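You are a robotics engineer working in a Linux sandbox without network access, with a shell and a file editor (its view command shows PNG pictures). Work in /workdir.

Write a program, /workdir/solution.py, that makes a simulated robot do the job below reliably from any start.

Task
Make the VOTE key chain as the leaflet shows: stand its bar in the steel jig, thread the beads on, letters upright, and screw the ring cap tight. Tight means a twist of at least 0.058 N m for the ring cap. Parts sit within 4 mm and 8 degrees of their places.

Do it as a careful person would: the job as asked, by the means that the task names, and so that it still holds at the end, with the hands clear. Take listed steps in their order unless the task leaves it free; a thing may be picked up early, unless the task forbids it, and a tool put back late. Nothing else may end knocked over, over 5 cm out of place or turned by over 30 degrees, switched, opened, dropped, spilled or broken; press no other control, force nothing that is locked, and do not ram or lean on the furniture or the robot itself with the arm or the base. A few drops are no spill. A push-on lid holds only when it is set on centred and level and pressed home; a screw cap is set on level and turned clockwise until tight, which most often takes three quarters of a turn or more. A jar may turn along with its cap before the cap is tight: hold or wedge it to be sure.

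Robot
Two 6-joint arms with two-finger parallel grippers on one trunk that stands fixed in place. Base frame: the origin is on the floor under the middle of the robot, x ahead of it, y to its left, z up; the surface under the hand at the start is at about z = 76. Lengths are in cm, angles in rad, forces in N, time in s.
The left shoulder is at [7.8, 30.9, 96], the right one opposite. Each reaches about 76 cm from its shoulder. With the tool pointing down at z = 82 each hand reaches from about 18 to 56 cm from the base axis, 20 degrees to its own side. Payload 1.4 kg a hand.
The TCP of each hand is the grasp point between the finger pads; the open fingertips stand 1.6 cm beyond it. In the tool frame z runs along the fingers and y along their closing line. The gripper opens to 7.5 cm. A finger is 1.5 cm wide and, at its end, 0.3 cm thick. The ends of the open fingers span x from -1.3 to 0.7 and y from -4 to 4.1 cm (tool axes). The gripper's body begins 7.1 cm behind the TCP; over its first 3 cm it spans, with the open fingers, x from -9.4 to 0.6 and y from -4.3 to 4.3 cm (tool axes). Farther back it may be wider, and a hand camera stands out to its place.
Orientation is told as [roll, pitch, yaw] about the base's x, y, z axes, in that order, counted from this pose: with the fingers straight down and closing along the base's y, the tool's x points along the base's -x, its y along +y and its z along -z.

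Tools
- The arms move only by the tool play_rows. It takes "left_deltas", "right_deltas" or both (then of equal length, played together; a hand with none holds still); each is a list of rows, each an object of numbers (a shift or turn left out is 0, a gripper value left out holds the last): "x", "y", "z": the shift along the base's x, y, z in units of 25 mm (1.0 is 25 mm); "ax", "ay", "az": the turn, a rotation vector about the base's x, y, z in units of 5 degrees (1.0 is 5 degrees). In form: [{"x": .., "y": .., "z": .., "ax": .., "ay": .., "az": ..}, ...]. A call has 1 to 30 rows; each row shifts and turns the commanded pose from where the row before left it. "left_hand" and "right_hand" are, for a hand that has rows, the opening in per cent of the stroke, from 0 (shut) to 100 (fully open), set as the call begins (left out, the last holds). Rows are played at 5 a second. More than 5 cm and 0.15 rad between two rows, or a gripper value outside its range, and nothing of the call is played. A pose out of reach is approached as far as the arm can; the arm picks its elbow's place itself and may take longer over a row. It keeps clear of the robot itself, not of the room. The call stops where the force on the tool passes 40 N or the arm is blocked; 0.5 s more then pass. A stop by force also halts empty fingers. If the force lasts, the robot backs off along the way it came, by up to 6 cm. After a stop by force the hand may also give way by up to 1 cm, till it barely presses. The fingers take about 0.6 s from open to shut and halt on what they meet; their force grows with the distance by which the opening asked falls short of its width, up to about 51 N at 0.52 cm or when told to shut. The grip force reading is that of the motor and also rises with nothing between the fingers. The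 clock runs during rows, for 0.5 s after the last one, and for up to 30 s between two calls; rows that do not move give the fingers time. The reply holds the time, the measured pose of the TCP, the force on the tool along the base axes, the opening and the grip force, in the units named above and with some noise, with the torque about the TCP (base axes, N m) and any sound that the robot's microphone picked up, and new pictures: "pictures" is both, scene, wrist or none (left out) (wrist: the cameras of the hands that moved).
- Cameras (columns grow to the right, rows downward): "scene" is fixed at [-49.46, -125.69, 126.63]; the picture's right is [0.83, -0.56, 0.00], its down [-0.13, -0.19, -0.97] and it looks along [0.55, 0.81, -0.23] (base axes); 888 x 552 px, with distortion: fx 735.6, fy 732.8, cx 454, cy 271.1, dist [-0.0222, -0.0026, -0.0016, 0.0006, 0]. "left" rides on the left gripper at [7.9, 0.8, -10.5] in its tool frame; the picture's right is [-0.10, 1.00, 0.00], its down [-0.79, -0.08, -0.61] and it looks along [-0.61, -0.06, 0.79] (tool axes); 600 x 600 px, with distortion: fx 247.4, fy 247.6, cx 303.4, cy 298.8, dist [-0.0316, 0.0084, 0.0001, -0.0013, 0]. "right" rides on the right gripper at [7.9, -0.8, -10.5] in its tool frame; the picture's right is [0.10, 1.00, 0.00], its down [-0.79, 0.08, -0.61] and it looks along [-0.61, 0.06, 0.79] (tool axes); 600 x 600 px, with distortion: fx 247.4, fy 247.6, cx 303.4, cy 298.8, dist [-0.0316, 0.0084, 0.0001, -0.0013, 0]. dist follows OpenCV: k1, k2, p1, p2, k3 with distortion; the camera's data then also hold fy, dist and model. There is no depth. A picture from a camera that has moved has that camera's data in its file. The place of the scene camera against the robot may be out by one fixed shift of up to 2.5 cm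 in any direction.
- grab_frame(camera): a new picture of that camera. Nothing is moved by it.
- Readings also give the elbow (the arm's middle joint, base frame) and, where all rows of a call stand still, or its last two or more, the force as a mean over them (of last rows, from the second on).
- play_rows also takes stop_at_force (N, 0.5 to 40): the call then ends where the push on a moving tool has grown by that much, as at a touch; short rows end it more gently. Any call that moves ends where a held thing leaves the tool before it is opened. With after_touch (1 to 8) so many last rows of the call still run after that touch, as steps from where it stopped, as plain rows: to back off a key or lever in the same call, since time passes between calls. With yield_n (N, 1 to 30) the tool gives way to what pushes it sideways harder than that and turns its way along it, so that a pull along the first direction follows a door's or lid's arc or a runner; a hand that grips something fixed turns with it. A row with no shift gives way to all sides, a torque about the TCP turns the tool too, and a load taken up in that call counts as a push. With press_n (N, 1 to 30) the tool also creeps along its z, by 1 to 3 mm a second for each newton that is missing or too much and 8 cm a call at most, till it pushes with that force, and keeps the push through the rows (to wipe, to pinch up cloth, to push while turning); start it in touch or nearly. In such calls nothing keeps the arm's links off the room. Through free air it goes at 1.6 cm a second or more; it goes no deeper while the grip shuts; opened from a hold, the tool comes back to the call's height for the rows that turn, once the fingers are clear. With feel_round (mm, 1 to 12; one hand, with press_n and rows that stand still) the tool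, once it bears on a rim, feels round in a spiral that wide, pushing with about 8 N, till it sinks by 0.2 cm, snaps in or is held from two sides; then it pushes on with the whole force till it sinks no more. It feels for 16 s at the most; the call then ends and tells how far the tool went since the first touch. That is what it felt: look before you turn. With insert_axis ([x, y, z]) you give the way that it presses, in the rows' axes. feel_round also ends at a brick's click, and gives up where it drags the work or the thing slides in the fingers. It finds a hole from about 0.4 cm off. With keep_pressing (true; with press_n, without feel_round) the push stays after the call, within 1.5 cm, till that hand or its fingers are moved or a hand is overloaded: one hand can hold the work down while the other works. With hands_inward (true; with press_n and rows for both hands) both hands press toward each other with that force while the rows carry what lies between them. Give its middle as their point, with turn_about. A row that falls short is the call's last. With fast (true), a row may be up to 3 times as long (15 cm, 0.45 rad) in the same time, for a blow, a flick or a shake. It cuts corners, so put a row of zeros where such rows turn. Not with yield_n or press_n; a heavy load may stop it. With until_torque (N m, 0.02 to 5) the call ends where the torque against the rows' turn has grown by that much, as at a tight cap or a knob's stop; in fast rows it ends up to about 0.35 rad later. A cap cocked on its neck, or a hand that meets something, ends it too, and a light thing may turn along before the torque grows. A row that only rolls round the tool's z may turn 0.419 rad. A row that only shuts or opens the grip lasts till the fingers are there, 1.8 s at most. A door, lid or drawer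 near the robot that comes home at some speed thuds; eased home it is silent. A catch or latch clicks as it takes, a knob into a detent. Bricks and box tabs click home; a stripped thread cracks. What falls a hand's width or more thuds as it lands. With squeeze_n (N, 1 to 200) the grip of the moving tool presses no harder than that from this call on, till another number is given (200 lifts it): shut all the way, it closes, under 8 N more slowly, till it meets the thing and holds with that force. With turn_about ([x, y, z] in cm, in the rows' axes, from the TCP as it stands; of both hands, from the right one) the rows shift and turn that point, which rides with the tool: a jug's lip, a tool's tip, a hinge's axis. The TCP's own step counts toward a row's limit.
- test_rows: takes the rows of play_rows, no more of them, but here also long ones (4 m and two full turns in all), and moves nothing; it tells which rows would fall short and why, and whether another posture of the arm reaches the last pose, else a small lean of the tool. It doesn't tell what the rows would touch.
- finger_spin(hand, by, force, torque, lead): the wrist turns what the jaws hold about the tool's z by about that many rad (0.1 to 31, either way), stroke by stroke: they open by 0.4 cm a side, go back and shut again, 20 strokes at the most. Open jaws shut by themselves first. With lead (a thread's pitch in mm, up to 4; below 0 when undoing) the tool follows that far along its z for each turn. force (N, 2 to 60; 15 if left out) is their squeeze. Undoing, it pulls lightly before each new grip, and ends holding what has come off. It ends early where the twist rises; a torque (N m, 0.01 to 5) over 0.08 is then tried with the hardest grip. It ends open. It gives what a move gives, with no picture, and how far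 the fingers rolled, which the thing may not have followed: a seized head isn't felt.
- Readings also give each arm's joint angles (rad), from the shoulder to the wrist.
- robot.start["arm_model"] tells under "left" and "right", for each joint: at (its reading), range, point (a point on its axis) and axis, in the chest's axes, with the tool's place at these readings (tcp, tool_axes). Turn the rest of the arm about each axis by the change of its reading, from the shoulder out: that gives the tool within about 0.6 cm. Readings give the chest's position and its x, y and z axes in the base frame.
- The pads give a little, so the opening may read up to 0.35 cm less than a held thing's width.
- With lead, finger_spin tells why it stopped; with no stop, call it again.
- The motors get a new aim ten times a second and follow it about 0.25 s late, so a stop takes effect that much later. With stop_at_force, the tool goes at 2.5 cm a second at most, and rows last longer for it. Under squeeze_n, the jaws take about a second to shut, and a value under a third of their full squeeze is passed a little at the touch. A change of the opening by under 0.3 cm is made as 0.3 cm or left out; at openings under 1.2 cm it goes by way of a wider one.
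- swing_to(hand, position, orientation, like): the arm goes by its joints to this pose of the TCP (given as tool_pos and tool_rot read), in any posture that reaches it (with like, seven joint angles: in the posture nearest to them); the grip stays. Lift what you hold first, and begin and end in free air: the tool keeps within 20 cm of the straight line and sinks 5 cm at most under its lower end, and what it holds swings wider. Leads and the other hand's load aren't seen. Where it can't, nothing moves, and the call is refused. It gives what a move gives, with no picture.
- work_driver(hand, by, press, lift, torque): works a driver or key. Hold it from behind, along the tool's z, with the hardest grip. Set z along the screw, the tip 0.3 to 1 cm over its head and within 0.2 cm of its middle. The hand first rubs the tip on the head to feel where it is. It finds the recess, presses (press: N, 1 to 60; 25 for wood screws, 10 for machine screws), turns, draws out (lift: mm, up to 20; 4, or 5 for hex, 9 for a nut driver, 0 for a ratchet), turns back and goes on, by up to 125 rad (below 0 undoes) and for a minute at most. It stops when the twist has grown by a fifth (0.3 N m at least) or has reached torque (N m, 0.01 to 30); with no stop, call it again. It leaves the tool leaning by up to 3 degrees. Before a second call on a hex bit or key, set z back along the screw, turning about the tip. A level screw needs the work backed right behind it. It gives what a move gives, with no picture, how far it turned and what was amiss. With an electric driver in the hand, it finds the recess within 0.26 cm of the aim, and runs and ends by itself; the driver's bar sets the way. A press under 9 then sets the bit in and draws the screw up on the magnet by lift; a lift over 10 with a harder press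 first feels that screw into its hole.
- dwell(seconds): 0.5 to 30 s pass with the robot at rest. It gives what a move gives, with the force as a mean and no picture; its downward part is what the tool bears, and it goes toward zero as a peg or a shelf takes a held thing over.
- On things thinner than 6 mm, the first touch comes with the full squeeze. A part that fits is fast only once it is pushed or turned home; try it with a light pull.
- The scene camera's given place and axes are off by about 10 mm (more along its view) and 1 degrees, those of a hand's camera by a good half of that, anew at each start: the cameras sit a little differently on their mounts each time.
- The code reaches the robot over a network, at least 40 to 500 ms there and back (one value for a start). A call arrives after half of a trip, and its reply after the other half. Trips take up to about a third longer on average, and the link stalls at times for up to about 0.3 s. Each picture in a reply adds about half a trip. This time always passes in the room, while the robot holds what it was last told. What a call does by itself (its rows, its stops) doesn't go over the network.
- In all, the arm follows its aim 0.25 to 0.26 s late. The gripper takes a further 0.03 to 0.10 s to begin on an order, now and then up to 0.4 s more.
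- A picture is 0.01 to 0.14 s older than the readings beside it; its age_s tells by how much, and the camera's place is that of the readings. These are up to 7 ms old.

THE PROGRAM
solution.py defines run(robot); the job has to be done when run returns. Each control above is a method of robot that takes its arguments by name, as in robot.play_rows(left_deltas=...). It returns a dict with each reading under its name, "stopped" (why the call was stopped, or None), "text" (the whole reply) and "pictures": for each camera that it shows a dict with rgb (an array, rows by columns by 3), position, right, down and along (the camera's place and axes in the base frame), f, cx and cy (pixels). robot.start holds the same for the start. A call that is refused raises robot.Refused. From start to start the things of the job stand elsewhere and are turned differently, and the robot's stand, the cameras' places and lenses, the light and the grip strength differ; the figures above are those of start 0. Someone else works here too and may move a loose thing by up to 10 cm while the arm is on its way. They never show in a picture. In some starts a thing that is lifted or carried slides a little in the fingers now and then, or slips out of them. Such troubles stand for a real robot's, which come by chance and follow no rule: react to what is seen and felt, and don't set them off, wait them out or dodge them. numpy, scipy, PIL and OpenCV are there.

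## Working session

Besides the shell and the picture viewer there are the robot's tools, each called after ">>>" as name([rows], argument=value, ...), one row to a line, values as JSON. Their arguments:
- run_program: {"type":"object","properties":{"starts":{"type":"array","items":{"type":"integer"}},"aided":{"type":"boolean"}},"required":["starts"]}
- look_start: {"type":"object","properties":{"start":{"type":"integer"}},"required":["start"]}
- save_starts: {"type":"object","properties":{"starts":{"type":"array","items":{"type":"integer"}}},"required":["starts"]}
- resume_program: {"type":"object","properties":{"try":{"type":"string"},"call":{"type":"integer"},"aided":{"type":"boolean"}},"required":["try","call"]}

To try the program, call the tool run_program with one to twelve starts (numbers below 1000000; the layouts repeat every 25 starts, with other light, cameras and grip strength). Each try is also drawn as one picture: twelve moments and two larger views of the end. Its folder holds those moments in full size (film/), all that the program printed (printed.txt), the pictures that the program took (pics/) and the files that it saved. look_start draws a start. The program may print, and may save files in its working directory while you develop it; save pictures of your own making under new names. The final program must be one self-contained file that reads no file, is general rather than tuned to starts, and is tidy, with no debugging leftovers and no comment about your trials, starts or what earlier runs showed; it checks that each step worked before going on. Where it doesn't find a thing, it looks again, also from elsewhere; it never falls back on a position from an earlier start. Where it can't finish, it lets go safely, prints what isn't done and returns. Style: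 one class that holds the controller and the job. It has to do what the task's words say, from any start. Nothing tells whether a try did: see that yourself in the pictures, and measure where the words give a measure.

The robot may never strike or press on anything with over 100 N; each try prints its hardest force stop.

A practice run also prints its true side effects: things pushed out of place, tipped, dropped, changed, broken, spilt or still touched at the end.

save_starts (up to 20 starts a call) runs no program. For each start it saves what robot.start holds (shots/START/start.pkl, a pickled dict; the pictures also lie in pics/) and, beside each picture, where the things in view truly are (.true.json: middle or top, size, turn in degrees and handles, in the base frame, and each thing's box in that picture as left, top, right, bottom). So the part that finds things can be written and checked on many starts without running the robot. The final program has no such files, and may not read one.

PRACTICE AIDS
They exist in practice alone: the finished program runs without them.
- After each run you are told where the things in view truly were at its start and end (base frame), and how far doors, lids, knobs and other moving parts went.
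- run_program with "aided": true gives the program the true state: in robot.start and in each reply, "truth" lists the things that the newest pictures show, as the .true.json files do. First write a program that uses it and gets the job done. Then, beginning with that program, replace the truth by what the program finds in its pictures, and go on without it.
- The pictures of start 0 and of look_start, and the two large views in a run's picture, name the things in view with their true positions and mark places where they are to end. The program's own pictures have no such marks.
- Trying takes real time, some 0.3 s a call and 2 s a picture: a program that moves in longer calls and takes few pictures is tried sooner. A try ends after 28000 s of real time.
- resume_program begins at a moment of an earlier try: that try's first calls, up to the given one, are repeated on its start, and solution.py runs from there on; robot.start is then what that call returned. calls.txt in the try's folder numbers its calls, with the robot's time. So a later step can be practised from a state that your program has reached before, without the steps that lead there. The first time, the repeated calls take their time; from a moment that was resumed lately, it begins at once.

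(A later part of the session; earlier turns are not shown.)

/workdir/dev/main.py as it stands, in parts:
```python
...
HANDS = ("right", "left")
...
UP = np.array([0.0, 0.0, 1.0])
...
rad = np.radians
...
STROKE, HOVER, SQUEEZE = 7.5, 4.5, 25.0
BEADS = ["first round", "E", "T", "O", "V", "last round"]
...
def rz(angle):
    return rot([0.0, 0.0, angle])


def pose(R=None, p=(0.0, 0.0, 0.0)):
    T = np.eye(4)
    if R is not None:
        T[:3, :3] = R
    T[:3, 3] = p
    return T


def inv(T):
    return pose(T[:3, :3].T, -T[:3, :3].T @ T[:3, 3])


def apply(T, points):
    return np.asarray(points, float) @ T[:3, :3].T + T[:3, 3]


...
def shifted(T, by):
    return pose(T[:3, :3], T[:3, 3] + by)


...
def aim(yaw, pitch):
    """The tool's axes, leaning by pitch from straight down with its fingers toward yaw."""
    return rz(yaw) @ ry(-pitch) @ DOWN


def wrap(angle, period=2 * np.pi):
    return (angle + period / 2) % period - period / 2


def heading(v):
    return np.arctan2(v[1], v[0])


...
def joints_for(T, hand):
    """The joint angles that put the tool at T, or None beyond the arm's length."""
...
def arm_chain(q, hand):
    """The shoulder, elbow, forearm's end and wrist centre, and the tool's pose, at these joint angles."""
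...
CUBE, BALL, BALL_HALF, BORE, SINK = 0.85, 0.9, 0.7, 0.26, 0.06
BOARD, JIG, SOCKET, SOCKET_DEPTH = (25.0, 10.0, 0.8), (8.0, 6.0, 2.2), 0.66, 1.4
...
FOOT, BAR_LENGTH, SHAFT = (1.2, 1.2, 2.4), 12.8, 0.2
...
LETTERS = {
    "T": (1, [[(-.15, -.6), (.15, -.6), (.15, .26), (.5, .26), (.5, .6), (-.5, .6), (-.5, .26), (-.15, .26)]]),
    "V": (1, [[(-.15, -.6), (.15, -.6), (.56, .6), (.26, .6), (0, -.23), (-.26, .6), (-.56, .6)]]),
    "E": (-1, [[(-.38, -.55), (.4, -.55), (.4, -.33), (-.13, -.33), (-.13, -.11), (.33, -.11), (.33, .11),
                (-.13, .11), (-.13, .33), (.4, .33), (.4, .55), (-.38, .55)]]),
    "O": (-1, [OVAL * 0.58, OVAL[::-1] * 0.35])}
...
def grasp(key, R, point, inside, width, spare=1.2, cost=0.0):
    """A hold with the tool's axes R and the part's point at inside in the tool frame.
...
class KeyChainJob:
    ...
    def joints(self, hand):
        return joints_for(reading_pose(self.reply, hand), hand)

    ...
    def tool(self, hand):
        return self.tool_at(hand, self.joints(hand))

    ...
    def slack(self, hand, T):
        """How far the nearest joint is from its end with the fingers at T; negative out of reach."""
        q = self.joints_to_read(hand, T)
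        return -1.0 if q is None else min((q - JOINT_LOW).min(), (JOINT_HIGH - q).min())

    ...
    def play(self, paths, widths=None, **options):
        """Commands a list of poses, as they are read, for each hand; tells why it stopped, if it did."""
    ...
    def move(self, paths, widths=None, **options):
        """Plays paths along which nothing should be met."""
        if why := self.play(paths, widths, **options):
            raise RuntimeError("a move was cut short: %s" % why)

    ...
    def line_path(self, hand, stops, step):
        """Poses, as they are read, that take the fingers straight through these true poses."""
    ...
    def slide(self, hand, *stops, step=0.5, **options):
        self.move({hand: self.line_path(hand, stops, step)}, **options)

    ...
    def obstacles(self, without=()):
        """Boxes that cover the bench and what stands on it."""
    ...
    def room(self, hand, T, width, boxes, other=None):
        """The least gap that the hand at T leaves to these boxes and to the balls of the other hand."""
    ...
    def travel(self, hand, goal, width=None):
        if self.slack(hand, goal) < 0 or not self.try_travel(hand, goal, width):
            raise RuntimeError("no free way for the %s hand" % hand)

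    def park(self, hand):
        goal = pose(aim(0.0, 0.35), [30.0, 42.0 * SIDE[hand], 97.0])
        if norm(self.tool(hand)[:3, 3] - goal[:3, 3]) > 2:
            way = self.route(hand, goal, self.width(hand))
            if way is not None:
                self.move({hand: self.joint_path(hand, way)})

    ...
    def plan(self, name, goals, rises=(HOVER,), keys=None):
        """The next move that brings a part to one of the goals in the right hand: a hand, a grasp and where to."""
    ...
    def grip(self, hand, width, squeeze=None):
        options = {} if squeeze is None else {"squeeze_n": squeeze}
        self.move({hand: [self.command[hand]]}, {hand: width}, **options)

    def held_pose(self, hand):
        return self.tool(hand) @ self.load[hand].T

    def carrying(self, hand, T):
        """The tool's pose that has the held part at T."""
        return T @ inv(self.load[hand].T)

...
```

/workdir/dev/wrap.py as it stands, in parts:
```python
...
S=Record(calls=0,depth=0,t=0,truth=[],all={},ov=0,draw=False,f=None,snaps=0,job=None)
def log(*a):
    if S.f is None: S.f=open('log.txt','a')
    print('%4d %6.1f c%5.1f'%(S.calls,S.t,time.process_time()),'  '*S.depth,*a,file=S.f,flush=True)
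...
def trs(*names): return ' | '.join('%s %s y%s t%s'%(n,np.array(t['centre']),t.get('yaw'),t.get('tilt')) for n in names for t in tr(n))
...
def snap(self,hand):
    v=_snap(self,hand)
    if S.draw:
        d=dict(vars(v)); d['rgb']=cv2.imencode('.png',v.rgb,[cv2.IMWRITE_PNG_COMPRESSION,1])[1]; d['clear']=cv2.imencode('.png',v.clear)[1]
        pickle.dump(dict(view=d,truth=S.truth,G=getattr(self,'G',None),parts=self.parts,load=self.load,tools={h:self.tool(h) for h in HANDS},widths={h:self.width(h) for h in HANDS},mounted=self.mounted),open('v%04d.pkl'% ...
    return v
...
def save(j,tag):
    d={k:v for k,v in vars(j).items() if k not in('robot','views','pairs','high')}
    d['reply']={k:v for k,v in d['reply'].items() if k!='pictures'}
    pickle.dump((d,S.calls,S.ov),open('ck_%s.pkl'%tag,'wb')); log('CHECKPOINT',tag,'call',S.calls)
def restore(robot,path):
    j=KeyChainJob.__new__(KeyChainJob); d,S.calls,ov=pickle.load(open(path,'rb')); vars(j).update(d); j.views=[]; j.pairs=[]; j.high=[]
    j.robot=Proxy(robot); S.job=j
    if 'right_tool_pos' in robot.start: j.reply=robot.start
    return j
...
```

View /workdir/runs/015_start7/film.png

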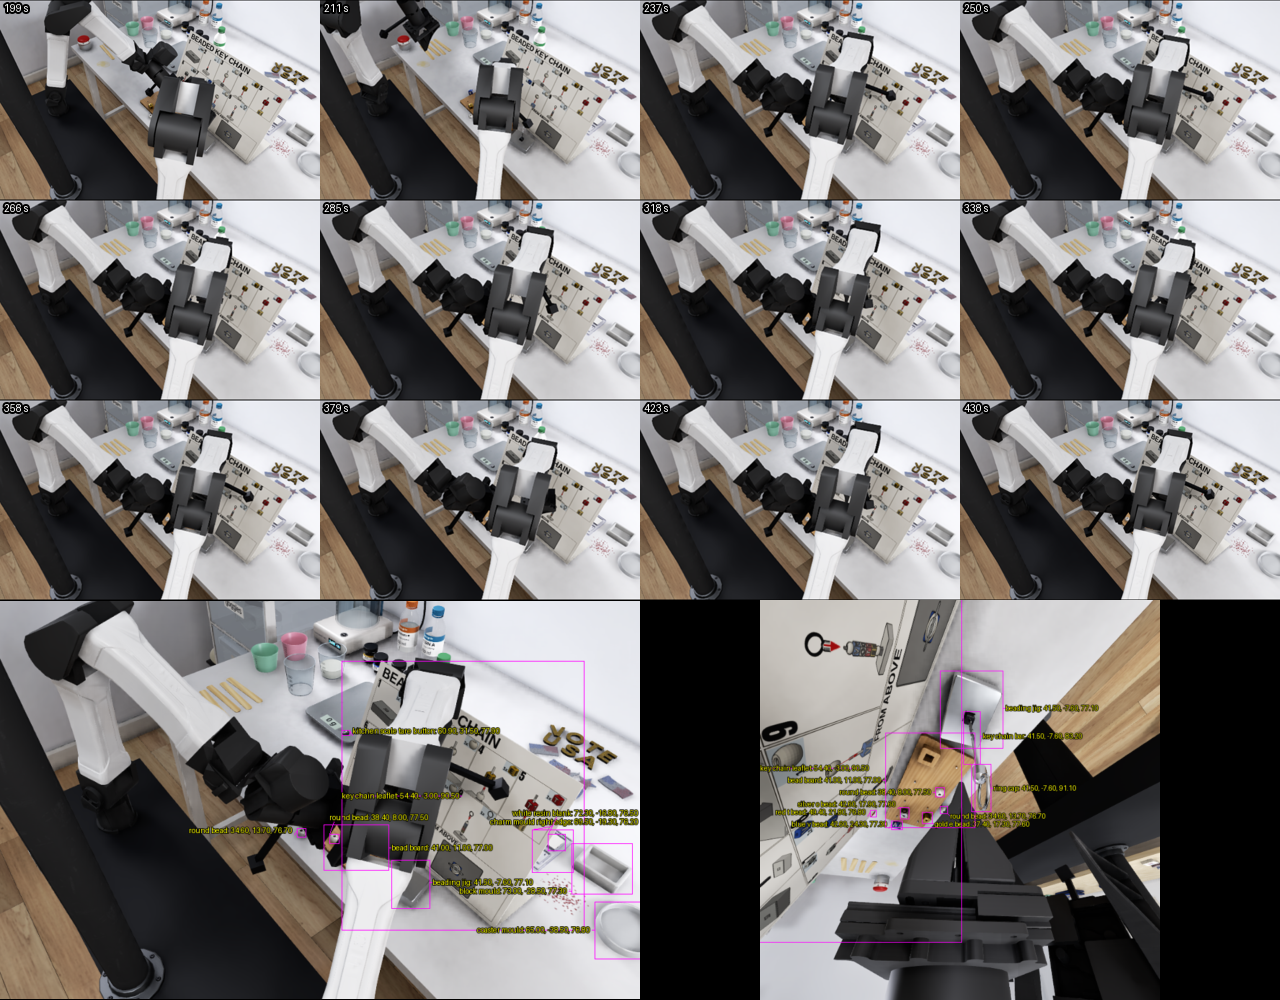

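```bash
cd /workdir
cat > solution.py <<'E'
import sys; sys.path.insert(0,'/workdir/dev')
from wrap import *
@guarded
def run(robot):
    j=restore(robot,'/workdir/runs/014_start7/ck_down.pkl'); S.draw=True
    bar=j.parts['bar']; tip=BAR_LENGTH*UP
    goal=shifted(j.goal,-1.3*UP)
    j.slide('left',shifted(j.tool('left'),[-6,6,0]),step=2); j.park('left')
    limit=[0.06,0.06,0.1,0.1,0.15,0.2,0.3,0.5]
    for stroke in range(12):
        for a in range(60,181,60):
            while True:
                done=-heading((inv(goal)@j.held_pose('right'))[:3,0])%(2*np.pi); done=np.degrees(done); done=done-360*(done>300)
                if done>a-5: break
                j.play({'right':j.line_path('right',[j.carrying('right',goal@pose(rz(-rad(b)))) for b in np.arange(a,done+1,-5)[::-1]],0.5)},until_torque=limit[0]); why=j.reply['stopped']; j.snap('right')
                log('a',a,'held',j.held_pose('right')[:3,3]-apply(bar,tip),'dq',np.degrees(joints_for(j.command['right'],'right')-j.joints('right')),trs('cap','bar','jig'))
                if why:
                    limit.pop(0)
                    if not limit: return
        j.grip('right',1.6)
        up=lambda b,h: j.carrying('right',shifted(goal@pose(rz(-rad(b))),h*UP))
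        goal=shifted(goal,-0.04*UP)
        j.slide('right',up(180,3.5),*[up(b,3.5) for b in range(170,-1,-10)],up(0,0.3),step=0.7); j.snap('right'); log('back',trs('cap','bar','jig'))
        j.grip('right',0.0,SQUEEZE)
        save(j,'stroke%d'%stroke)
E
```

```text
(no output)
```

>>> resume_program(try="014_start7", call=125, aided=true)

```text
start 7: the program ran to its end; ended at 615 s after 146 calls; force stops 0; side effects: none; picture: runs/016_start7/film.png
truly, at the start (base frame, cm): beading jig middle [41.6, -7.6, 77.1], turned -79.0 degrees; key chain bar middle [43.6, 1.2, 83.2], turned -90.0 degrees; round bead middle [34.6, 13.7, 76.7], turned 117.0 degrees; gold e bead middle [37.4, 17.3, 77.6], turned -105.0 degrees; red t bead middle [49.4, 21.8, 76.8], turned -105.0 degrees; silver o bead middle [42.6, 17.9, 77.6], turned -78.0 degrees; blue v bead middle [42.6, 24.3, 77.3], turned -47.0 degrees; round bead middle [38.4, 8.0, 77.5], turned -90.0 degrees; ring cap middle [38.4, 1.2, 78.9], turned -90.0 degrees; bead board middle [41.0, 11.0, 77.0], turned -90.0 degrees; key chain leaflet middle [54.4, -3.0, 90.5], turned -90.0 degrees; silver key clip middle [40.5, -71.1, 76.2], turned -90.0 degrees; kitchen scale tare button middle [60.9, 31.5, 77.9], slid to -0.0 (shut 0.0, open 0.2); brass key clip middle [39.5, -75.6, 76.2], turned -90.0 degrees; art brush middle [59.5, -59.0, 76.5], turned -88.0 degrees; coaster mould middle [65.0, -38.5, 76.8], turned -90.0 degrees
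truly, at the end (base frame, cm): beading jig middle [42.7, -6.6, 77.1], turned 106.0 degrees; key chain bar middle [42.6, -6.6, 83.2], turned 106.0 degrees; round bead middle [34.6, 13.7, 76.7], turned 117.0 degrees; gold e bead middle [37.4, 17.3, 77.6], turned -105.0 degrees; red t bead middle [49.4, 21.8, 76.8], turned -105.0 degrees; silver o bead middle [42.6, 17.9, 77.6], turned -78.0 degrees; blue v bead middle [42.6, 24.3, 77.3], turned -47.0 degrees; round bead middle [38.4, 8.0, 77.5], turned -90.0 degrees; ring cap middle [42.6, -6.6, 90.9], turned 128.0 degrees; key chain leaflet middle [54.4, -3.0, 90.5], turned -90.0 degrees; bead board middle [41.0, 11.0, 77.0], turned -90.0 degrees; stir stick middle [43.4, 63.2, 76.1], turned -94.0 degrees; stir stick middle [46.6, 64.0, 76.1], turned -89.0 degrees; charm mould right edge middle [69.5, -19.3, 76.2], turned to -0.0 degrees (shut 0.0, open 80.0); stir stick middle [49.8, 63.2, 76.1], turned -92.0 degrees; white resin blank middle [72.3, -16.8, 76.5], turned -90.0 degrees
truly, parts that move: kitchen scale tare button slides from 0 (shut) to 2 (open) mm: -0 at the start, -0 to -0 on the way, -0 at the end; charm mould right edge turns from 0 (shut) to 80 (open) degrees: -0 at the start, -0 to -0 on the way, -0 at the end
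calls 271 t 614 cpu 4
```

```bash
cd /workdir; grep -v -E 'snap|time_s|CHECK|right_hand|play r (30|16|17)' runs/016_start7/log.txt | cut -c21-250 | sed -e 's/dq \[[^]]*\]//' -e 's/(right hand).*measured one//' | head -90
```

```text
> play l 5  p [24.95  0.86 95.22] F [ 2.3 -3.1 -0.2] M [-0.03  0.01 -0.06] w 7.5 0.1  
park left
  > play l 16  p [30.99 42.82 97.22] F [1.2 0.7 0.8] M [0.01 0.   0.02] w 7.5 0.1  
> play r 12 {'until_torque': 0.06} p [41.51 -6.75 92.91] F [3.5 2.3 4.2] M [0.   0.08 0.05] w 0.22 26.3  
a 60 held [ 0.09  0.16 -0.56]  cap [41.6 -7.3 91.2] y-117.0 t1 | bar [41.6 -7.5 83.2] y-80.0 t1 | jig [41.6 -7.6 77.1] y-79.0 t0
> play r 12 {'until_torque': 0.06} p [41.83 -6.88 92.87] F [-3.5 -3.1 -1.1] M [ 0.04 -0.04  0.06] w 0.22 26.0  
a 120 held [ 0.34  0.09 -0.58]  cap [41.9 -7.5 91.2] y-178.0 t1 | bar [41.7 -7.6 83.2] y-80.0 t1 | jig [41.6 -7.6 77.1] y-79.0 t0
> play r 12 {'until_torque': 0.06} p [41.75 -7.09 92.83] F [-2.7 -3.1  0.1] M [-0.02 -0.01 -0.01] w 0.22 25.5  
a 180 held [ 0.29 -0.04 -0.59]  cap [41.8 -7.8 91.2] y122.0 t1 | bar [41.7 -7.7 83.2] y-80.0 t1 | jig [41.6 -7.6 77.1] y-79.0 t0
back cap [41.6 -7.6 91.2] y123.0 t0 | bar [41.6 -7.6 83.2] y-80.0 t0 | jig [41.6 -7.6 77.1] y-79.0 t0
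> play r 12 {'until_torque': 0.06} p [41.45 -7.07 93.  ] F [-4.5 -2.2  2.8] M [-0.01  0.04  0.03] w 0.22 29.1  
a 60 held [ 0.02 -0.21 -0.46]  cap [41.6 -7.5 91.1] y62.0 t0 | bar [41.6 -7.6 83.2] y-81.0 t0 | jig [41.6 -7.6 77.1] y-79.0 t0
> play r 12 {'until_torque': 0.06} p [41.54 -6.95 92.98] F [1.7 1.3 7. ] M [-0.04  0.06  0.06] w 0.22 28.4  
a 120 held [ 0.03  0.04 -0.47]  cap [41.7 -7.6 91.1] y3.0 t0 | bar [41.6 -7.6 83.2] y-81.0 t1 | jig [41.6 -7.6 77.1] y-79.0 t0
> play r 12 {'until_torque': 0.06} p [41.77 -7.02 92.98] F [ 0.7 -0.1  3.5] M [-0.02 -0.02  0.03] w 0.22 28.8  
a 180 held [ 0.3   0.07 -0.44]  cap [41.8 -7.7 91.1] y-58.0 t1 | bar [41.7 -7.7 83.2] y-81.0 t1 | jig [41.6 -7.6 77.1] y-79.0 t0
back cap [41.6 -7.6 91.1] y-57.0 t0 | bar [41.6 -7.6 83.2] y-80.0 t0 | jig [41.6 -7.6 77.1] y-79.0 t0
> play r 12 {'until_torque': 0.06} p [41.39 -7.03 92.85] F [3.7 2.8 5.6] M [-0.07  0.09  0.06] w 0.22 26.3  
a 60 held [-0.04 -0.16 -0.61]  cap [41.6 -7.5 91.1] y-118.0 t0 | bar [41.6 -7.6 83.2] y-81.0 t0 | jig [41.6 -7.6 77.1] y-79.0 t0
> play r 12 {'until_torque': 0.06} p [41.51 -6.95 92.86] F [-2.1 -0.9  0.3] M [0.04 0.04 0.06] w 0.22 25.9  
a 120 held [-0.    0.03 -0.59]  cap [41.7 -7.6 91.1] y-177.0 t0 | bar [41.6 -7.6 83.2] y-81.0 t0 | jig [41.6 -7.6 77.1] y-79.0 t0
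> play r 12 {'until_torque': 0.06} p [41.65 -6.98 92.81] F [-3.2 -2.2 -0.5] M [ 0.04 -0.05  0.05] w 0.22 26.5  
a 180 held [ 0.17  0.11 -0.61]  cap [41.8 -7.7 91.1] y122.0 t1 | bar [41.7 -7.7 83.2] y-81.0 t1 | jig [41.6 -7.6 77.1] y-79.0 t0
back cap [41.6 -7.6 91.1] y123.0 t0 | bar [41.6 -7.6 83.2] y-80.0 t0 | jig [41.6 -7.6 77.1] y-79.0 t0
> play r 12 {'until_torque': 0.06} p [41.48 -7.04 92.96] F [-1.   0.3  6.9] M [-0.09  0.07  0.07] w 0.23 25.1  
a 60 held [ 0.06 -0.15 -0.51]  cap [41.6 -7.6 91.1] y62.0 t0 | bar [41.6 -7.6 83.2] y-81.0 t0 | jig [41.6 -7.6 77.1] y-79.0 t0
> play r 12 {'until_torque': 0.06} p [41.64 -6.88 92.96] F [3.  1.  6.4] M [0.01 0.04 0.07] w 0.23 25.2  
a 120 held [ 0.15  0.11 -0.49]  cap [41.8 -7.5 91. ] y3.0 t1 | bar [41.7 -7.6 83.2] y-81.0 t1 | jig [41.6 -7.6 77.1] y-79.0 t0
> play r 12 {'until_torque': 0.06} p [41.81 -7.07 92.92] F [-3.6 -2.9  1.7] M [-0.03 -0.04  0.05] w 0.23 25.2  
a 180 held [ 0.34  0.01 -0.5 ]  cap [41.9 -7.7 91. ] y-57.0 t1 | bar [41.7 -7.7 83.2] y-81.0 t1 | jig [41.6 -7.6 77.1] y-79.0 t0
back cap [41.6 -7.6 91. ] y-57.0 t0 | bar [41.6 -7.6 83.2] y-80.0 t0 | jig [41.6 -7.6 77.1] y-79.0 t0
> play r 12 {'until_torque': 0.06} p [41.44 -7.07 92.74] F [4.  3.1 5.5] M [0.   0.09 0.06] w 0.22 24.7  
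a 60 held [ 0.   -0.18 -0.72]  cap [41.6 -7.5 91. ] y-118.0 t0 | bar [41.6 -7.6 83.2] y-81.0 t0 | jig [41.6 -7.6 77.1] y-79.0 t0
> play r 12 {'until_torque': 0.06} p [41.62 -7.02 92.69] F [-5.6 -2.3  0.4] M [ 0.01 -0.01  0.07] w 0.22 25.1  
a 120 held [ 0.09 -0.04 -0.75]  cap [41.8 -7.6 91. ] y-177.0 t1 | bar [41.7 -7.6 83.2] y-81.0 t1 | jig [41.6 -7.6 77.1] y-79.0 t0
> play r 12 {'until_torque': 0.06} p [41.67 -7.03 92.71] F [-4.1 -2.2  0. ] M [ 0.05 -0.01  0.07] w 0.22 25.3  
a 180 held [ 0.18  0.07 -0.7 ]  cap [41.8 -7.8 91. ] y122.0 t1 | bar [41.7 -7.7 83.2] y-81.0 t1 | jig [41.6 -7.6 77.1] y-79.0 t0
back cap [41.6 -7.6 91. ] y123.0 t0 | bar [41.6 -7.6 83.2] y-80.0 t0 | jig [41.6 -7.6 77.1] y-79.0 t0
> play r 12 {'until_torque': 0.06} p [41.46 -7.03 92.7 ] F [-6.  -4.3  0.4] M [-0.04  0.03  0.05] w 0.22 28.8  
a 60 held [ 0.02 -0.15 -0.76]  cap [41.7 -7.5 91. ] y62.0 t0 | bar [41.6 -7.6 83.2] y-81.0 t0 | jig [41.6 -7.6 77.1] y-79.0 t0
> play r 12 {'until_torque': 0.06} p [41.54 -7.05 92.7 ] F [2.7 1.9 5. ] M [0.01 0.05 0.04] w 0.22 28.7  
a 120 held [ 0.03 -0.07 -0.75]  cap [41.7 -7.6 91. ] y3.0 t1 | bar [41.7 -7.6 83.2] y-81.0 t1 | jig [41.6 -7.6 77.1] y-79.0 t0
> play r 12 {'until_torque': 0.06} p [41.73 -7.04 92.64] F [-3.9 -2.6  0.7] M [ 0.02 -0.02  0.09] w 0.22 29.1  
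a 180 held [ 0.25  0.05 -0.78]  cap [41.8 -7.8 91. ] y-58.0 t1 | bar [41.7 -7.7 83.2] y-81.0 t1 | jig [41.6 -7.6 77.1] y-79.0 t0
back cap [41.6 -7.6 91. ] y-57.0 t0 | bar [41.6 -7.6 83.2] y-80.0 t0 | jig [41.6 -7.6 77.1] y-79.0 t0
> play r 12 {'until_torque': 0.06} p [41.39 -7.1  92.77] F [-3.4 -1.8  2.7] M [-0.07  0.04  0.02] w 0.22 28.7  
a 60 held [-0.05 -0.23 -0.69]  cap [41.6 -7.6 91. ] y-117.0 t0 | bar [41.6 -7.6 83.2] y-81.0 t0 | jig [41.6 -7.6 77.1] y-79.0 t0
> play r 12 {'until_torque': 0.06} p [41.48 -7.   92.77] F [-0.1  0.5  5.4] M [0.   0.07 0.04] w 0.22 28.4  
a 120 held [-0.03 -0.01 -0.68]  cap [41.7 -7.6 90.9] y-177.0 t0 | bar [41.7 -7.6 83.2] y-81.0 t1 | jig [41.6 -7.6 77.1] y-79.0 t0
> play r 12 {'until_torque': 0.06} p [41.68 -7.02 92.71] F [-1.5 -0.1  3.9] M [0.01 0.05 0.02] w 0.22 28.0  
a 180 held [ 0.21  0.08 -0.71]  cap [41.8 -7.8 90.9] y122.0 t1 | bar [41.7 -7.7 83.2] y-81.0 t1 | jig [41.6 -7.6 77.1] y-79.0 t0
back cap [41.6 -7.6 90.9] y123.0 t0 | bar [41.6 -7.6 83.2] y-80.0 t0 | jig [41.6 -7.6 77.1] y-79.0 t0
> play r 12 {'until_torque': 0.06} p [41.45 -7.12 92.71] F [1.5 1.2 5.8] M [-0.04  0.06  0.07] w 0.22 26.3  
a 60 held [ 0.   -0.25 -0.75]  cap [41.6 -7.6 90.9] y63.0 t0 | bar [41.6 -7.6 83.2] y-81.0 t0 | jig [41.6 -7.6 77.1] y-79.0 t0
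> play r 12 {'until_torque': 0.06} p [41.52 -6.99 92.67] F [-1.9 -0.1  3.4] M [0.   0.03 0.03] w 0.22 26.6  
a 120 held [ 0.    0.   -0.78]  cap [41.8 -7.6 90.9] y3.0 t1 | bar [41.7 -7.6 83.2] y-81.0 t1 | jig [41.6 -7.6 77.1] y-79.0 t0
> play r 12 {'until_torque': 0.06} p [41.66 -7.05 92.61] F [-2.   0.   1.6] M [-0.01 -0.02  0.1 ] w 0.22 26.3  
a 180 held [ 0.19  0.05 -0.81]  cap [41.7 -7.8 90.9] y-57.0 t1 | bar [41.7 -7.7 83.2] y-82.0 t1 | jig [41.6 -7.6 77.1] y-79.0 t0
back cap [41.6 -7.6 90.9] y-55.0 t0 | bar [41.6 -7.6 83.2] y-80.0 t0 | jig [41.6 -7.6 77.1] y-79.0 t0
> play r 12 {'until_torque': 0.06} p [41.42 -7.14 92.54] F [-1.2 -2.1  0.2] M [-0.02 -0.01  0.04] w 0.19 25.5 stopped in row 3  
a 60 held [ 0.07 -0.24 -0.91]  cap [41.5 -7.7 90.9] y-62.0 t1 | bar [41.6 -7.6 83.2] y-83.0 t1 | jig [41.6 -7.6 77.1] y-80.0 t0
> play r 12 {'until_torque': 0.06} p [41.39 -7.12 92.53] F [-3.1 -2.   0.9] M [-0.02  0.02  0.05] w 0.19 25.4 stopped in row 3  
a 60 held [ 0.04 -0.22 -0.92]  cap [41.5 -7.6 90.9] y-63.0 t1 | bar [41.5 -7.6 83.2] y-84.0 t1 | jig [41.6 -7.6 77.1] y-80.0 t0
> play r 11 {'until_torque': 0.1} p [41.4  -7.1  92.53] F [-0.9 -1.1  0. ] M [-0.01 -0.01 -0.01] w 0.19 26.0 stopped in row 3  
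a 60 held [ 0.05 -0.22 -0.92]  cap [41.5 -7.6 90.9] y-65.0 t1 | bar [41.5 -7.6 83.2] y-86.0 t0 | jig [41.6 -7.6 77.1] y-84.0 t0
> play r 11 {'until_torque': 0.1} p [41.35 -7.12 92.52] F [-2.2 -0.8  0. ] M [0.   0.   0.08] w 0.19 25.6 stopped in row 3  
a 60 held [-0.   -0.24 -0.93]  cap [41.4 -7.6 90.9] y-67.0 t1 | bar [41.5 -7.6 83.2] y-88.0 t1 | jig [41.6 -7.6 77.1] y-84.0 t0
> play r 10 {'until_torque': 0.15} p [41.32 -7.14 92.52] F [-1.  -1.3  0.8] M [0.02 0.04 0.03] w 0.19 25.7 stopped in row 3  
a 60 held [-0.03 -0.27 -0.93]  cap [41.4 -7.6 90.9] y-71.0 t1 | bar [41.5 -7.7 83.2] y-93.0 t1 | jig [41.6 -7.7 77.1] y-90.0 t0
> play r 10 {'until_torque': 0.2} p [41.22 -7.11 92.52] F [0.5 0.7 1.5] M [-0.01  0.04  0.1 ] w 0.19 25.9 stopped in row 3  
a 60 held [-0.13 -0.24 -0.94]  cap [41.4 -7.6 90.9] y-75.0 t1 | bar [41.5 -7.7 83.2] y-96.0 t1 | jig [41.6 -7.7 77.1] y-92.0 t0
> play r 9 {'until_torque': 0.3} p [40.98 -7.01 92.46] F [-4.1 -2.1  1.8] M [0.   0.13 0.29] w 0.19 26.2  
a 60 held [-0.5  -0.15 -0.98]  cap [41.2 -7.4 90.9] y-116.0 t1 | bar [41.1 -7.5 83.2] y-137.0 t1 | jig [41.1 -7.6 77.1] y-131.0 t0
> play r 13 {'until_torque': 0.3} p [41.44 -6.31 92.48] F [-2.8  0.1 -0.1] M [ 0.09 -0.04  0.25] w 0.19 25.8  
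a 120 held [-0.07  0.73 -0.98]  cap [41.7 -6.9 90.9] y-176.0 t2 | bar [41.4 -6.7 83.2] y163.0 t2 | jig [41.3 -6.6 77.1] y169.0 t0
> play r 13 {'until_torque': 0.3} p [42.11 -6.48 92.49] F [-3.2 -1.5  0.7] M [ 0.03 -0.18  0.22] w 0.19 25.4  
a 180 held [ 0.74  0.64 -0.97]  cap [42.4 -7.2 90.9] y123.0 t3 | bar [42.6 -6.9 83.2] y102.0 t3 | jig [42.7 -6.6 77.1] y107.0 t0
back cap [42.7 -6.6 90.9] y128.0 t0 | bar [42.7 -6.6 83.2] y106.0 t0 | jig [42.7 -6.6 77.1] y106.0 t0
> play r 12 {'until_torque': 0.3} p [41.32 -6.72 92.26] F [-5.4 -2.6 -0.6] M [-0.01 -0.04  0.01] w 0.0 12.2  
a 60 held [-0.13  0.16 -1.2 ]  cap [43.3 -6.5 90.9] y128.0 t3 | bar [43.  -6.6 83.2] y106.0 t3 | jig [42.7 -6.6 77.1] y106.0 t0
> play r 12 {'until_torque': 0.3} p [41.44 -6.79 92.32] F [-2.4  0.1  0.3] M [-0.01 -0.05  0.04] w 0.0 11.8  
a 120 held [-0.08  0.19 -1.13]  cap [43.8 -7.1 90.9] y128.0 t5 | bar [43.2 -6.8 83.2] y106.0 t5 | jig [42.7 -6.6 77.1] y106.0 t0
> play r 12 {'until_torque': 0.3} p [41.44 -6.97 92.18] F [3.7 3.6 0.8] M [0.04 0.01 0.02] w 0.0 12.0  
a 180 held [-0.04  0.11 -1.24]  cap [42.7 -6.6 90.9] y128.0 t0 | bar [42.7 -6.6 83.2] y106.0 t0 | jig [42.7 -6.6 77.1] y106.0 t0
back cap [42.7 -6.6 90.9] y128.0 t0 | bar [42.7 -6.6 83.2] y106.0 t0 | jig [42.7 -6.6 77.1] y106.0 t0
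> play r 12 {'until_torque': 0.3} p [41.27 -6.76 92.21] F [3.5 2.2 1.3] M [0.04 0.03 0.07] w 0.0 9.8  
a 60 held [-0.18  0.12 -1.25]  cap [43.3 -6.5 90.9] y128.0 t3 | bar [43.  -6.6 83.2] y106.0 t3 | jig [42.7 -6.6 77.1] y106.0 t0
> play r 12 {'until_torque': 0.3} p [41.42 -6.88 92.19] F [4.3 2.5 2. ] M [0.05 0.07 0.03] w 0.0 9.5  
a 120 held [-0.11  0.1  -1.25]  cap [43.8 -7.  90.9] y127.0 t5 | bar [43.1 -6.8 83.2] y106.0 t5 | jig [42.7 -6.6 77.1] y106.0 t0
> play r 12 {'until_torque': 0.3} p [41.45 -7.03 92.15] F [4.4 3.3 0.2] M [-0.02  0.04  0.  ] w 0.0 8.8  
```

```bash
cd /workdir
grep -i -E 'crack|click|thud|sound' runs/016_start7/log.txt | head -3
cat > dev/offplan.py <<'E'
from wrap import *
import wrap
wrap.log=lambda *a:None
CK={s:'/workdir/runs/%s_start%d/ck_survey.pkl'%('011' if s in(0,1,2,7) else '008' if s==4 else '012' if s in (5,6,8,9,10,11,12,13,14) else '013',s) for s in range(25)}
def load(path):
    j=KeyChainJob.__new__(KeyChainJob); d,_,_=pickle.load(open(CK.get(path,path),'rb')); vars(j).update(d); return j
def pit(T): return 'yaw%.0f pitch%.0f roll%.0f'%(np.degrees(heading(np.cross(T[:3,1],UP))),np.degrees(np.arctan2(-T[2,0],-T[2,2])),np.degrees(np.arcsin(T[2,1])))
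def mount_all(j):
    bar=j.parts['bar']=j.parts['jig']@pose(p=-SOCKET_DEPTH*UP); z=FOOT[2]; j.mounted=['bar']
    for n in BEADS:
        h=CUBE if n in LETTERS else BALL_HALF; j.parts[n]=bar@pose(p=(z+h)*UP); z+=2*h; j.mounted.append(n)
def chain(j,name,goals,**how):
    out=[]
    for k in range(5):
        t=time.time()
        try: s=j.plan(name,goals,**how)
        except RuntimeError as e: out.append('FAIL'); break
        out.append('%s %s c%.1f %s -> %s %s (%.1fs)'%(s.hand[0],s.grasp.key,s.grasp.cost,pit(j.parts[name]@s.grasp.T),s.to[:2,3].round(0),pit(s.to@s.grasp.T),time.time()-t))
        j.parts[name]=s.to
        if s.final: break
    return out
E
cat > tmp/t.py <<'E'
import sys; sys.path.insert(0,'/workdir/dev')
from offplan import *
for s in range(25):
    j=load(s); mount_all(j); bar=j.parts['bar']; boxes=j.obstacles(['cap']); out=[]
    for hand in HANDS:
      for pitch in (90,97.5,105,112.5,-82.5,-90):
        best=(-1,)
        for yaw in rad(np.arange(0,360,10)):
            g=grasp(0,aim(yaw,rad(pitch)),0.6*UP,(0.1,0,1.2),1.28)
            T=pose(p=apply(bar,13.3*UP))@g.T
            sl=min(j.slack(hand,shifted(T,d*UP)) for d in (-1.1,1.0))
            if sl>0 and j.room(hand,shifted(T,-1*UP),2.2,boxes[:5])>0.3: best=max(best,(round(sl,2),round(np.degrees(yaw))))
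        if best[0]>0: out.append('%s%g:%.2f@%d'%(hand[0],pitch,*best))
    print(s,bar[:2,3].round(0),' '.join(out))
E
python3 tmp/t.py
```

```text
0 [ 38. -23.] r90:0.03@320 r-82.5:0.16@260 r-90:0.01@250 l90:0.49@260 l97.5:0.24@350
1 [45. -8.] r90:0.17@340 r-82.5:0.12@280 l90:0.41@270 l97.5:0.03@0
2 [ 49. -18.] r90:0.21@70 r-82.5:0.11@260 l90:0.65@350 l97.5:0.41@0 l105:0.15@10
3 [45. -5.] r90:0.24@340 r-82.5:0.11@140 l90:0.31@270 l-82.5:0.10@210
4 [ 47. -15.] r90:0.12@330 r-82.5:0.14@130 l90:0.53@270 l97.5:0.21@0
5 [ 44. -13.] r90:0.17@330 r-82.5:0.10@270 l90:0.41@0 l97.5:0.08@0 l-82.5:0.12@200
6 [ 39. -29.] r90:0.01@310 r-82.5:0.18@250 l90:0.62@270 l97.5:0.42@340 l105:0.28@350
7 [40. -8.] r90:0.16@340 r-82.5:0.10@150 l90:0.33@0 l-82.5:0.11@200
8 [44. -7.] r90:0.19@340 r-82.5:0.11@280 l90:0.34@0
9 [ 46. -17.] r90:0.13@330 r-82.5:0.13@130 l90:0.56@350 l97.5:0.28@0
10 [ 47. -15.] r90:0.19@330 r-82.5:0.16@130 l90:0.55@270 l97.5:0.27@0
11 [ 39. -10.] r90:0.12@340 r-82.5:0.18@280 l90:0.34@260 l-82.5:0.10@200
12 [ 46. -28.] r90:0.17@310 r-82.5:0.13@250 l90:0.76@280 l97.5:0.56@330
13 [ 46. -10.] r90:0.14@330 r-82.5:0.11@270 l90:0.48@270 l97.5:0.12@0
14 [ 46. -11.] r90:0.18@330 r-82.5:0.12@140 l90:0.49@270 l97.5:0.14@270
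15 [ 50. -28.] r90:0.17@310 r-82.5:0.12@250 l90:0.75@310 l97.5:0.62@290
16 [ 45. -18.] r90:0.13@320 r-82.5:0.15@130 l90:0.55@350 l97.5:0.25@0
17 [ 52. -20.] r90:0.22@320 r-82.5:0.13@120 l90:0.71@280 l97.5:0.52@270
18 [ 53. -18.] r90:0.30@60 r-82.5:0.06@260 l90:0.70@350 l97.5:0.53@0
19 [ 42. -17.] r90:0.04@330 r-82.5:0.17@130 l90:0.54@270 l97.5:0.27@350
20 [ 46. -25.] r90:0.06@310 r-82.5:0.12@250 l90:0.70@270 l97.5:0.51@350
21 [ 51. -27.] r90:0.17@310 r-82.5:0.13@120 l90:0.78@310 l97.5:0.64@330
22 [ 49. -26.] r90:0.14@60 r-82.5:0.13@250 l90:0.77@280 l97.5:0.59@340
23 [ 49. -14.] r90:0.28@330 r-82.5:0.12@130 l90:0.52@0 l97.5:0.25@0
24 [ 49. -20.] r90:0.20@320 r-82.5:0.10@260 l90:0.61@350 l97.5:0.44@0 l105:0.16@0
```

```bash
cd /workdir
cat > solution.py <<'E'
import sys; sys.path.insert(0,'/workdir/dev')
from wrap import *
@guarded
def run(robot):
    j=restore(robot,'/workdir/runs/011_start7/ck_bar.pkl'); h='right'
    j.park('left')
    j.travel(h,pose(aim(0.3,0.4),[38,-18,86]))
    q0=joints_for(j.command[h],h); out=[]
    def go(d,rows=1):
        q=q0+rad(d); j.move({h:[arm_chain(q,h)[1]]*rows}); out.append(np.r_[d,np.degrees(j.joints(h)-q0)])
    one=np.ones(6)
    for d in np.r_[0:1.6:0.15,1.5:-1.6:-0.15,-1.5:0.1:0.3]: go(d*one)
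    for k in range(3): go(0*one,5)
    for d in (2,0,-2,0,1,0,-1,0,0.6,0,-0.6,0): go(d*one)
    # decaying wiggles
    r=np.random.default_rng(0)
    for amp in (1.0,0.7,0.5):
      for k in range(4):
        d=r.uniform(-2,2,6)
        path=[arm_chain(q0+rad(d+amp*a*one),h)[1] for a in (1,1,-0.8,-0.8,0.6,0.6,-0.45,-0.45,0.3,0.3,-0.15,-0.15,0)]
        j.move({h:path}); out.append(np.r_[d,np.degrees(j.joints(h)-q0)])
    np.save('fr.npy',out)
E
```

```text
(no output)
```

>>> resume_program(try="011_start7", call=91, aided=true)

```text
start 7: the program ran to its end; ended at 276 s after 57 calls; force stops 0; side effects: none; picture: runs/017_start7/film.png
truly, at the start (base frame, cm): beading jig middle [41.6, -7.6, 77.1], turned -79.0 degrees; key chain bar middle [43.6, 1.2, 83.2], turned -90.0 degrees; round bead middle [34.6, 13.7, 76.7], turned 117.0 degrees; gold e bead middle [37.4, 17.3, 77.6], turned -105.0 degrees; red t bead middle [49.4, 21.8, 76.8], turned -105.0 degrees; silver o bead middle [42.6, 17.9, 77.6], turned -78.0 degrees; blue v bead middle [42.6, 24.3, 77.3], turned -47.0 degrees; round bead middle [38.4, 8.0, 77.5], turned -90.0 degrees; ring cap middle [38.4, 1.2, 78.9], turned -90.0 degrees; bead board middle [41.0, 11.0, 77.0], turned -90.0 degrees; key chain leaflet middle [54.4, -3.0, 90.5], turned -90.0 degrees; silver key clip middle [40.5, -71.1, 76.2], turned -90.0 degrees; kitchen scale tare button middle [60.9, 31.5, 77.9], slid to -0.0 (shut 0.0, open 0.2); brass key clip middle [39.5, -75.6, 76.2], turned -90.0 degrees; art brush middle [59.5, -59.0, 76.5], turned -88.0 degrees; coaster mould middle [65.0, -38.5, 76.8], turned -90.0 degrees
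truly, at the end (base frame, cm): beading jig middle [41.6, -7.6, 77.1], turned -79.0 degrees; key chain bar middle [41.6, -7.6, 83.2], turned -80.0 degrees; round bead middle [34.6, 13.7, 76.7], turned 117.0 degrees; gold e bead middle [37.4, 17.3, 77.6], turned -105.0 degrees; red t bead middle [49.4, 21.8, 76.8], turned -105.0 degrees; silver o bead middle [42.6, 17.9, 77.6], turned -77.0 degrees; blue v bead middle [42.6, 24.3, 77.3], turned -47.0 degrees; round bead middle [38.4, 8.0, 77.5], turned -90.0 degrees; ring cap middle [38.4, 1.2, 78.9], turned -90.0 degrees; key chain leaflet middle [54.4, -3.0, 90.5], turned -90.0 degrees; bead board middle [41.0, 11.0, 77.0], turned -90.0 degrees; charm mould right edge middle [69.5, -19.3, 76.2], turned to -0.0 degrees (shut 0.0, open 80.0); stir stick middle [43.4, 63.2, 76.1], turned -94.0 degrees; white resin blank middle [72.3, -16.8, 76.5], turned -90.0 degrees; stir stick middle [46.6, 64.0, 76.1], turned -89.0 degrees; coaster mould middle [65.0, -38.5, 76.8], turned -90.0 degrees
truly, parts that move: kitchen scale tare button slides from 0 (shut) to 2 (open) mm: -0 at the start, -0 to -0 on the way, -0 at the end; charm mould right edge turns from 0 (shut) to 80 (open) degrees: -0 at the start, -0 to -0 on the way, -0 at the end
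ptions)
                 ~~~~~~~~~~~~~~~~~~~~^^^^^^^^^^^^^^^^^^^^^
  File "/workdir/dev/wrap.py", line 46, in g
    r=f(**k); S.calls+=1; s.note(r)
           ~~~~~~~~~~~~^^
Refused: row 1 steps farther than a row can; nothing moved

calls 147 t 276 cpu 1
```

```bash
cd /workdir; python3 -c "
import numpy as np
np.set_printoptions(suppress=True,precision=2,linewidth=200)
a=np.load('runs/017_start7/fr.npy')
for r in a: print('%5.2f'%r[0],' '.join('%5.2f'%x for x in r[6:]-r[:6]))
"
```

```text
Traceback (most recent call last):
  File "<string>", line 4, in <module>
    a=np.load('runs/017_start7/fr.npy')
FileNotFoundError: [Errno 2] No such file or directory: 'runs/017_start7/fr.npy'
```

```bash
cd /workdir; sed -i 's/for d in (2,0,-2,0,1,0,-1,0,0.6,0,-0.6,0): go(d\*one)/for d in (1.5,0,-1.5,0,1,0,-1,0,0.6,0,-0.6,0): go(d*one)/; s/d=r.uniform(-2,2,6)/d=r.uniform(-0.7,0.7,6)/; s/for a in (1,1,-0.8,-0.8,/for a in (0,1,1,0,-0.8,-0.8,/; s/out.append(np.r_\[d,np.degrees(j.joints(h)-q0)\])/out.append(np.r_[d,np.degrees(j.joints(h)-q0)]); np.save("fr.npy",out)/' solution.py; tail -12 runs/017_start7/log.txt | head -8
```

```text
  File "/workdir/dev/main.py", line 988, in play
    self.reply = self.robot.play_rows(**deltas, **options)
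                 ~~~~~~~~~~~~~~~~~~~~^^^^^^^^^^^^^^^^^^^^^
  File "/workdir/dev/wrap.py", line 46, in g
    r=f(**k); S.calls+=1; s.note(r)
           ~~~~~~~~~~~~^^
```

>>> resume_program(try="011_start7", call=91, aided=true)

```text
start 7: the program ran to its end; ended at 319 s after 67 calls; force stops 0; side effects: none; picture: runs/018_start7/film.png
truly, at the start (base frame, cm): beading jig middle [41.6, -7.6, 77.1], turned -79.0 degrees; key chain bar middle [43.6, 1.2, 83.2], turned -90.0 degrees; round bead middle [34.6, 13.7, 76.7], turned 117.0 degrees; gold e bead middle [37.4, 17.3, 77.6], turned -105.0 degrees; red t bead middle [49.4, 21.8, 76.8], turned -105.0 degrees; silver o bead middle [42.6, 17.9, 77.6], turned -78.0 degrees; blue v bead middle [42.6, 24.3, 77.3], turned -47.0 degrees; round bead middle [38.4, 8.0, 77.5], turned -90.0 degrees; ring cap middle [38.4, 1.2, 78.9], turned -90.0 degrees; bead board middle [41.0, 11.0, 77.0], turned -90.0 degrees; key chain leaflet middle [54.4, -3.0, 90.5], turned -90.0 degrees; silver key clip middle [40.5, -71.1, 76.2], turned -90.0 degrees; kitchen scale tare button middle [60.9, 31.5, 77.9], slid to -0.0 (shut 0.0, open 0.2); brass key clip middle [39.5, -75.6, 76.2], turned -90.0 degrees; art brush middle [59.5, -59.0, 76.5], turned -88.0 degrees; coaster mould middle [65.0, -38.5, 76.8], turned -90.0 degrees
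truly, at the end (base frame, cm): beading jig middle [41.6, -7.6, 77.1], turned -79.0 degrees; key chain bar middle [41.6, -7.6, 83.2], turned -80.0 degrees; round bead middle [34.6, 13.7, 76.7], turned 117.0 degrees; gold e bead middle [37.4, 17.3, 77.6], turned -105.0 degrees; red t bead middle [49.4, 21.8, 76.8], turned -105.0 degrees; silver o bead middle [42.6, 17.9, 77.6], turned -77.0 degrees; blue v bead middle [42.6, 24.3, 77.3], turned -47.0 degrees; round bead middle [38.4, 8.0, 77.5], turned -90.0 degrees; ring cap middle [38.4, 1.2, 78.9], turned -90.0 degrees; key chain leaflet middle [54.4, -3.0, 90.5], turned -90.0 degrees; bead board middle [41.0, 11.0, 77.0], turned -90.0 degrees; charm mould right edge middle [69.5, -19.3, 76.2], turned to -0.0 degrees (shut 0.0, open 80.0); stir stick middle [43.4, 63.2, 76.1], turned -94.0 degrees; stir stick middle [46.6, 64.0, 76.1], turned -89.0 degrees; white resin blank middle [72.3, -16.8, 76.5], turned -90.0 degrees; coaster mould middle [65.0, -38.5, 76.8], turned -90.0 degrees
truly, parts that move: kitchen scale tare button slides from 0 (shut) to 2 (open) mm: -0 at the start, -0 to -0 on the way, -0 at the end; charm mould right edge turns from 0 (shut) to 80 (open) degrees: -0 at the start, -0 to -0 on the way, -0 at the end
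calls 158 t 319 cpu 1
```

```bash
cd /workdir; python3 -c "
import numpy as np
np.set_printoptions(suppress=True,precision=2,linewidth=200)
a=np.load('runs/018_start7/fr.npy')
for r in a: print('%5.2f |'%r[0],' '.join('%5.2f'%x for x in r[6:]-r[:6]))
"
```

```text
 0.00 | -0.12 -0.06 -0.42  0.30 -0.13  0.13
 0.15 | -0.11 -0.24 -0.05  0.06 -0.27  0.04
 0.30 |  0.05 -0.08 -0.38  0.35 -0.35 -0.02
 0.45 | -0.05 -0.32  0.10  0.06 -0.38 -0.11
 0.60 | -0.08 -0.23  0.17 -0.17 -0.32 -0.14
 0.75 |  0.02 -0.06 -0.04 -0.19 -0.36 -0.05
 0.90 |  0.13 -0.08 -0.16  0.01 -0.39 -0.10
 1.05 |  0.11 -0.22  0.13 -0.21 -0.34 -0.22
 1.20 | -0.02 -0.00 -0.16  0.19 -0.25 -0.22
 1.35 |  0.01 -0.07 -0.03  0.08 -0.39 -0.29
 1.50 |  0.11 -0.15  0.24 -0.28 -0.49 -0.20
 1.50 |  0.09 -0.18  0.27 -0.29 -0.42 -0.22
 1.35 |  0.10  0.18 -0.13 -0.02 -0.28 -0.10
 1.20 |  0.08  0.17  0.03  0.09 -0.11 -0.06
 1.05 |  0.16  0.10  0.13 -0.01  0.08  0.00
 0.90 | -0.02  0.07  0.24 -0.01  0.12  0.05
 0.75 |  0.04  0.13  0.12  0.10  0.16  0.21
 0.60 |  0.16 -0.03  0.22  0.07 -0.01  0.30
 0.45 |  0.08 -0.11  0.14  0.17  0.13  0.23
 0.30 |  0.05 -0.03  0.08  0.20  0.16  0.31
 0.15 |  0.16 -0.10  0.18 -0.05 -0.08  0.29
 0.00 |  0.23  0.06 -0.07  0.12 -0.04  0.35
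-0.15 |  0.11  0.03  0.28 -0.16  0.09  0.34
-0.30 |  0.08 -0.11  0.43 -0.33 -0.02  0.21
-0.45 |  0.11  0.18 -0.01 -0.14  0.16  0.14
-0.60 | -0.07  0.23  0.21 -0.13  0.28  0.09
-0.75 |  0.14  0.13  0.34 -0.08  0.09  0.28
-0.90 |  0.21  0.06  0.19 -0.03 -0.10  0.34
-1.05 | -0.08  0.22  0.16  0.11  0.19  0.20
-1.20 |  0.13  0.18  0.12  0.27 -0.09  0.34
-1.35 |  0.07 -0.04  0.23  0.25 -0.01  0.24
-1.50 | -0.14  0.15 -0.11  0.33  0.24  0.16
-1.50 | -0.19  0.09 -0.07  0.24  0.14  0.11
-1.20 | -0.08 -0.21  0.26 -0.29 -0.17 -0.12
-0.90 | -0.13 -0.16  0.27 -0.46 -0.15 -0.18
-0.60 | -0.11 -0.27  0.36 -0.60 -0.33 -0.08
-0.30 | -0.18 -0.32  0.48 -0.73 -0.22 -0.04
 0.00 | -0.03 -0.20  0.21 -0.40 -0.26 -0.11
 0.00 |  0.00 -0.19  0.19 -0.40 -0.28 -0.08
 0.00 |  0.00 -0.19  0.19 -0.40 -0.28 -0.08
 0.00 |  0.01 -0.16  0.16 -0.39 -0.28 -0.07
 1.50 |  0.03 -0.13  0.10 -0.41 -0.35 -0.17
 0.00 | -0.10  0.25  0.16  0.20  0.09  0.17
-1.50 |  0.10  0.14 -0.24  0.58  0.09  0.02
 0.00 | -0.00 -0.10 -0.03 -0.38 -0.17 -0.08
 1.00 |  0.05 -0.15 -0.00 -0.28 -0.33 -0.02
 0.00 |  0.28  0.11 -0.02  0.13 -0.12  0.55
-1.00 |  0.29  0.33 -0.11  0.36  0.02  0.62
 0.00 |  0.23 -0.25  0.17 -0.43 -0.38  0.12
 0.60 |  0.14 -0.44  0.32 -0.53 -0.25 -0.00
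 0.00 |  0.28  0.10 -0.19  0.30 -0.05  0.40
-0.60 |  0.23  0.17 -0.06  0.49  0.21  0.27
 0.00 |  0.21 -0.36  0.09  0.10 -0.10  0.06
 0.19 |  0.01 -0.28  0.39 -0.19  0.06 -0.16
 0.15 |  0.32  0.08 -0.16 -0.12 -0.33  0.25
 0.50 |  0.05 -0.20 -0.03  0.17 -0.08 -0.02
-0.28 |  0.13  0.03  0.05 -0.19 -0.07 -0.10
 0.16 |  0.25 -0.15  0.05 -0.09 -0.27  0.13
 0.26 |  0.11 -0.09 -0.02 -0.12 -0.14  0.26
-0.02 |  0.23 -0.18  0.31 -0.16 -0.44  0.30
 0.13 |  0.18 -0.21  0.30 -0.24 -0.11  0.04
-0.58 |  0.22 -0.30 -0.10  0.04 -0.09  0.23
-0.23 |  0.09 -0.10  0.05 -0.07 -0.13  0.22
-0.13 |  0.16 -0.21  0.26 -0.25 -0.06  0.14
-0.42 |  0.15 -0.01  0.10 -0.10 -0.14  0.01
```

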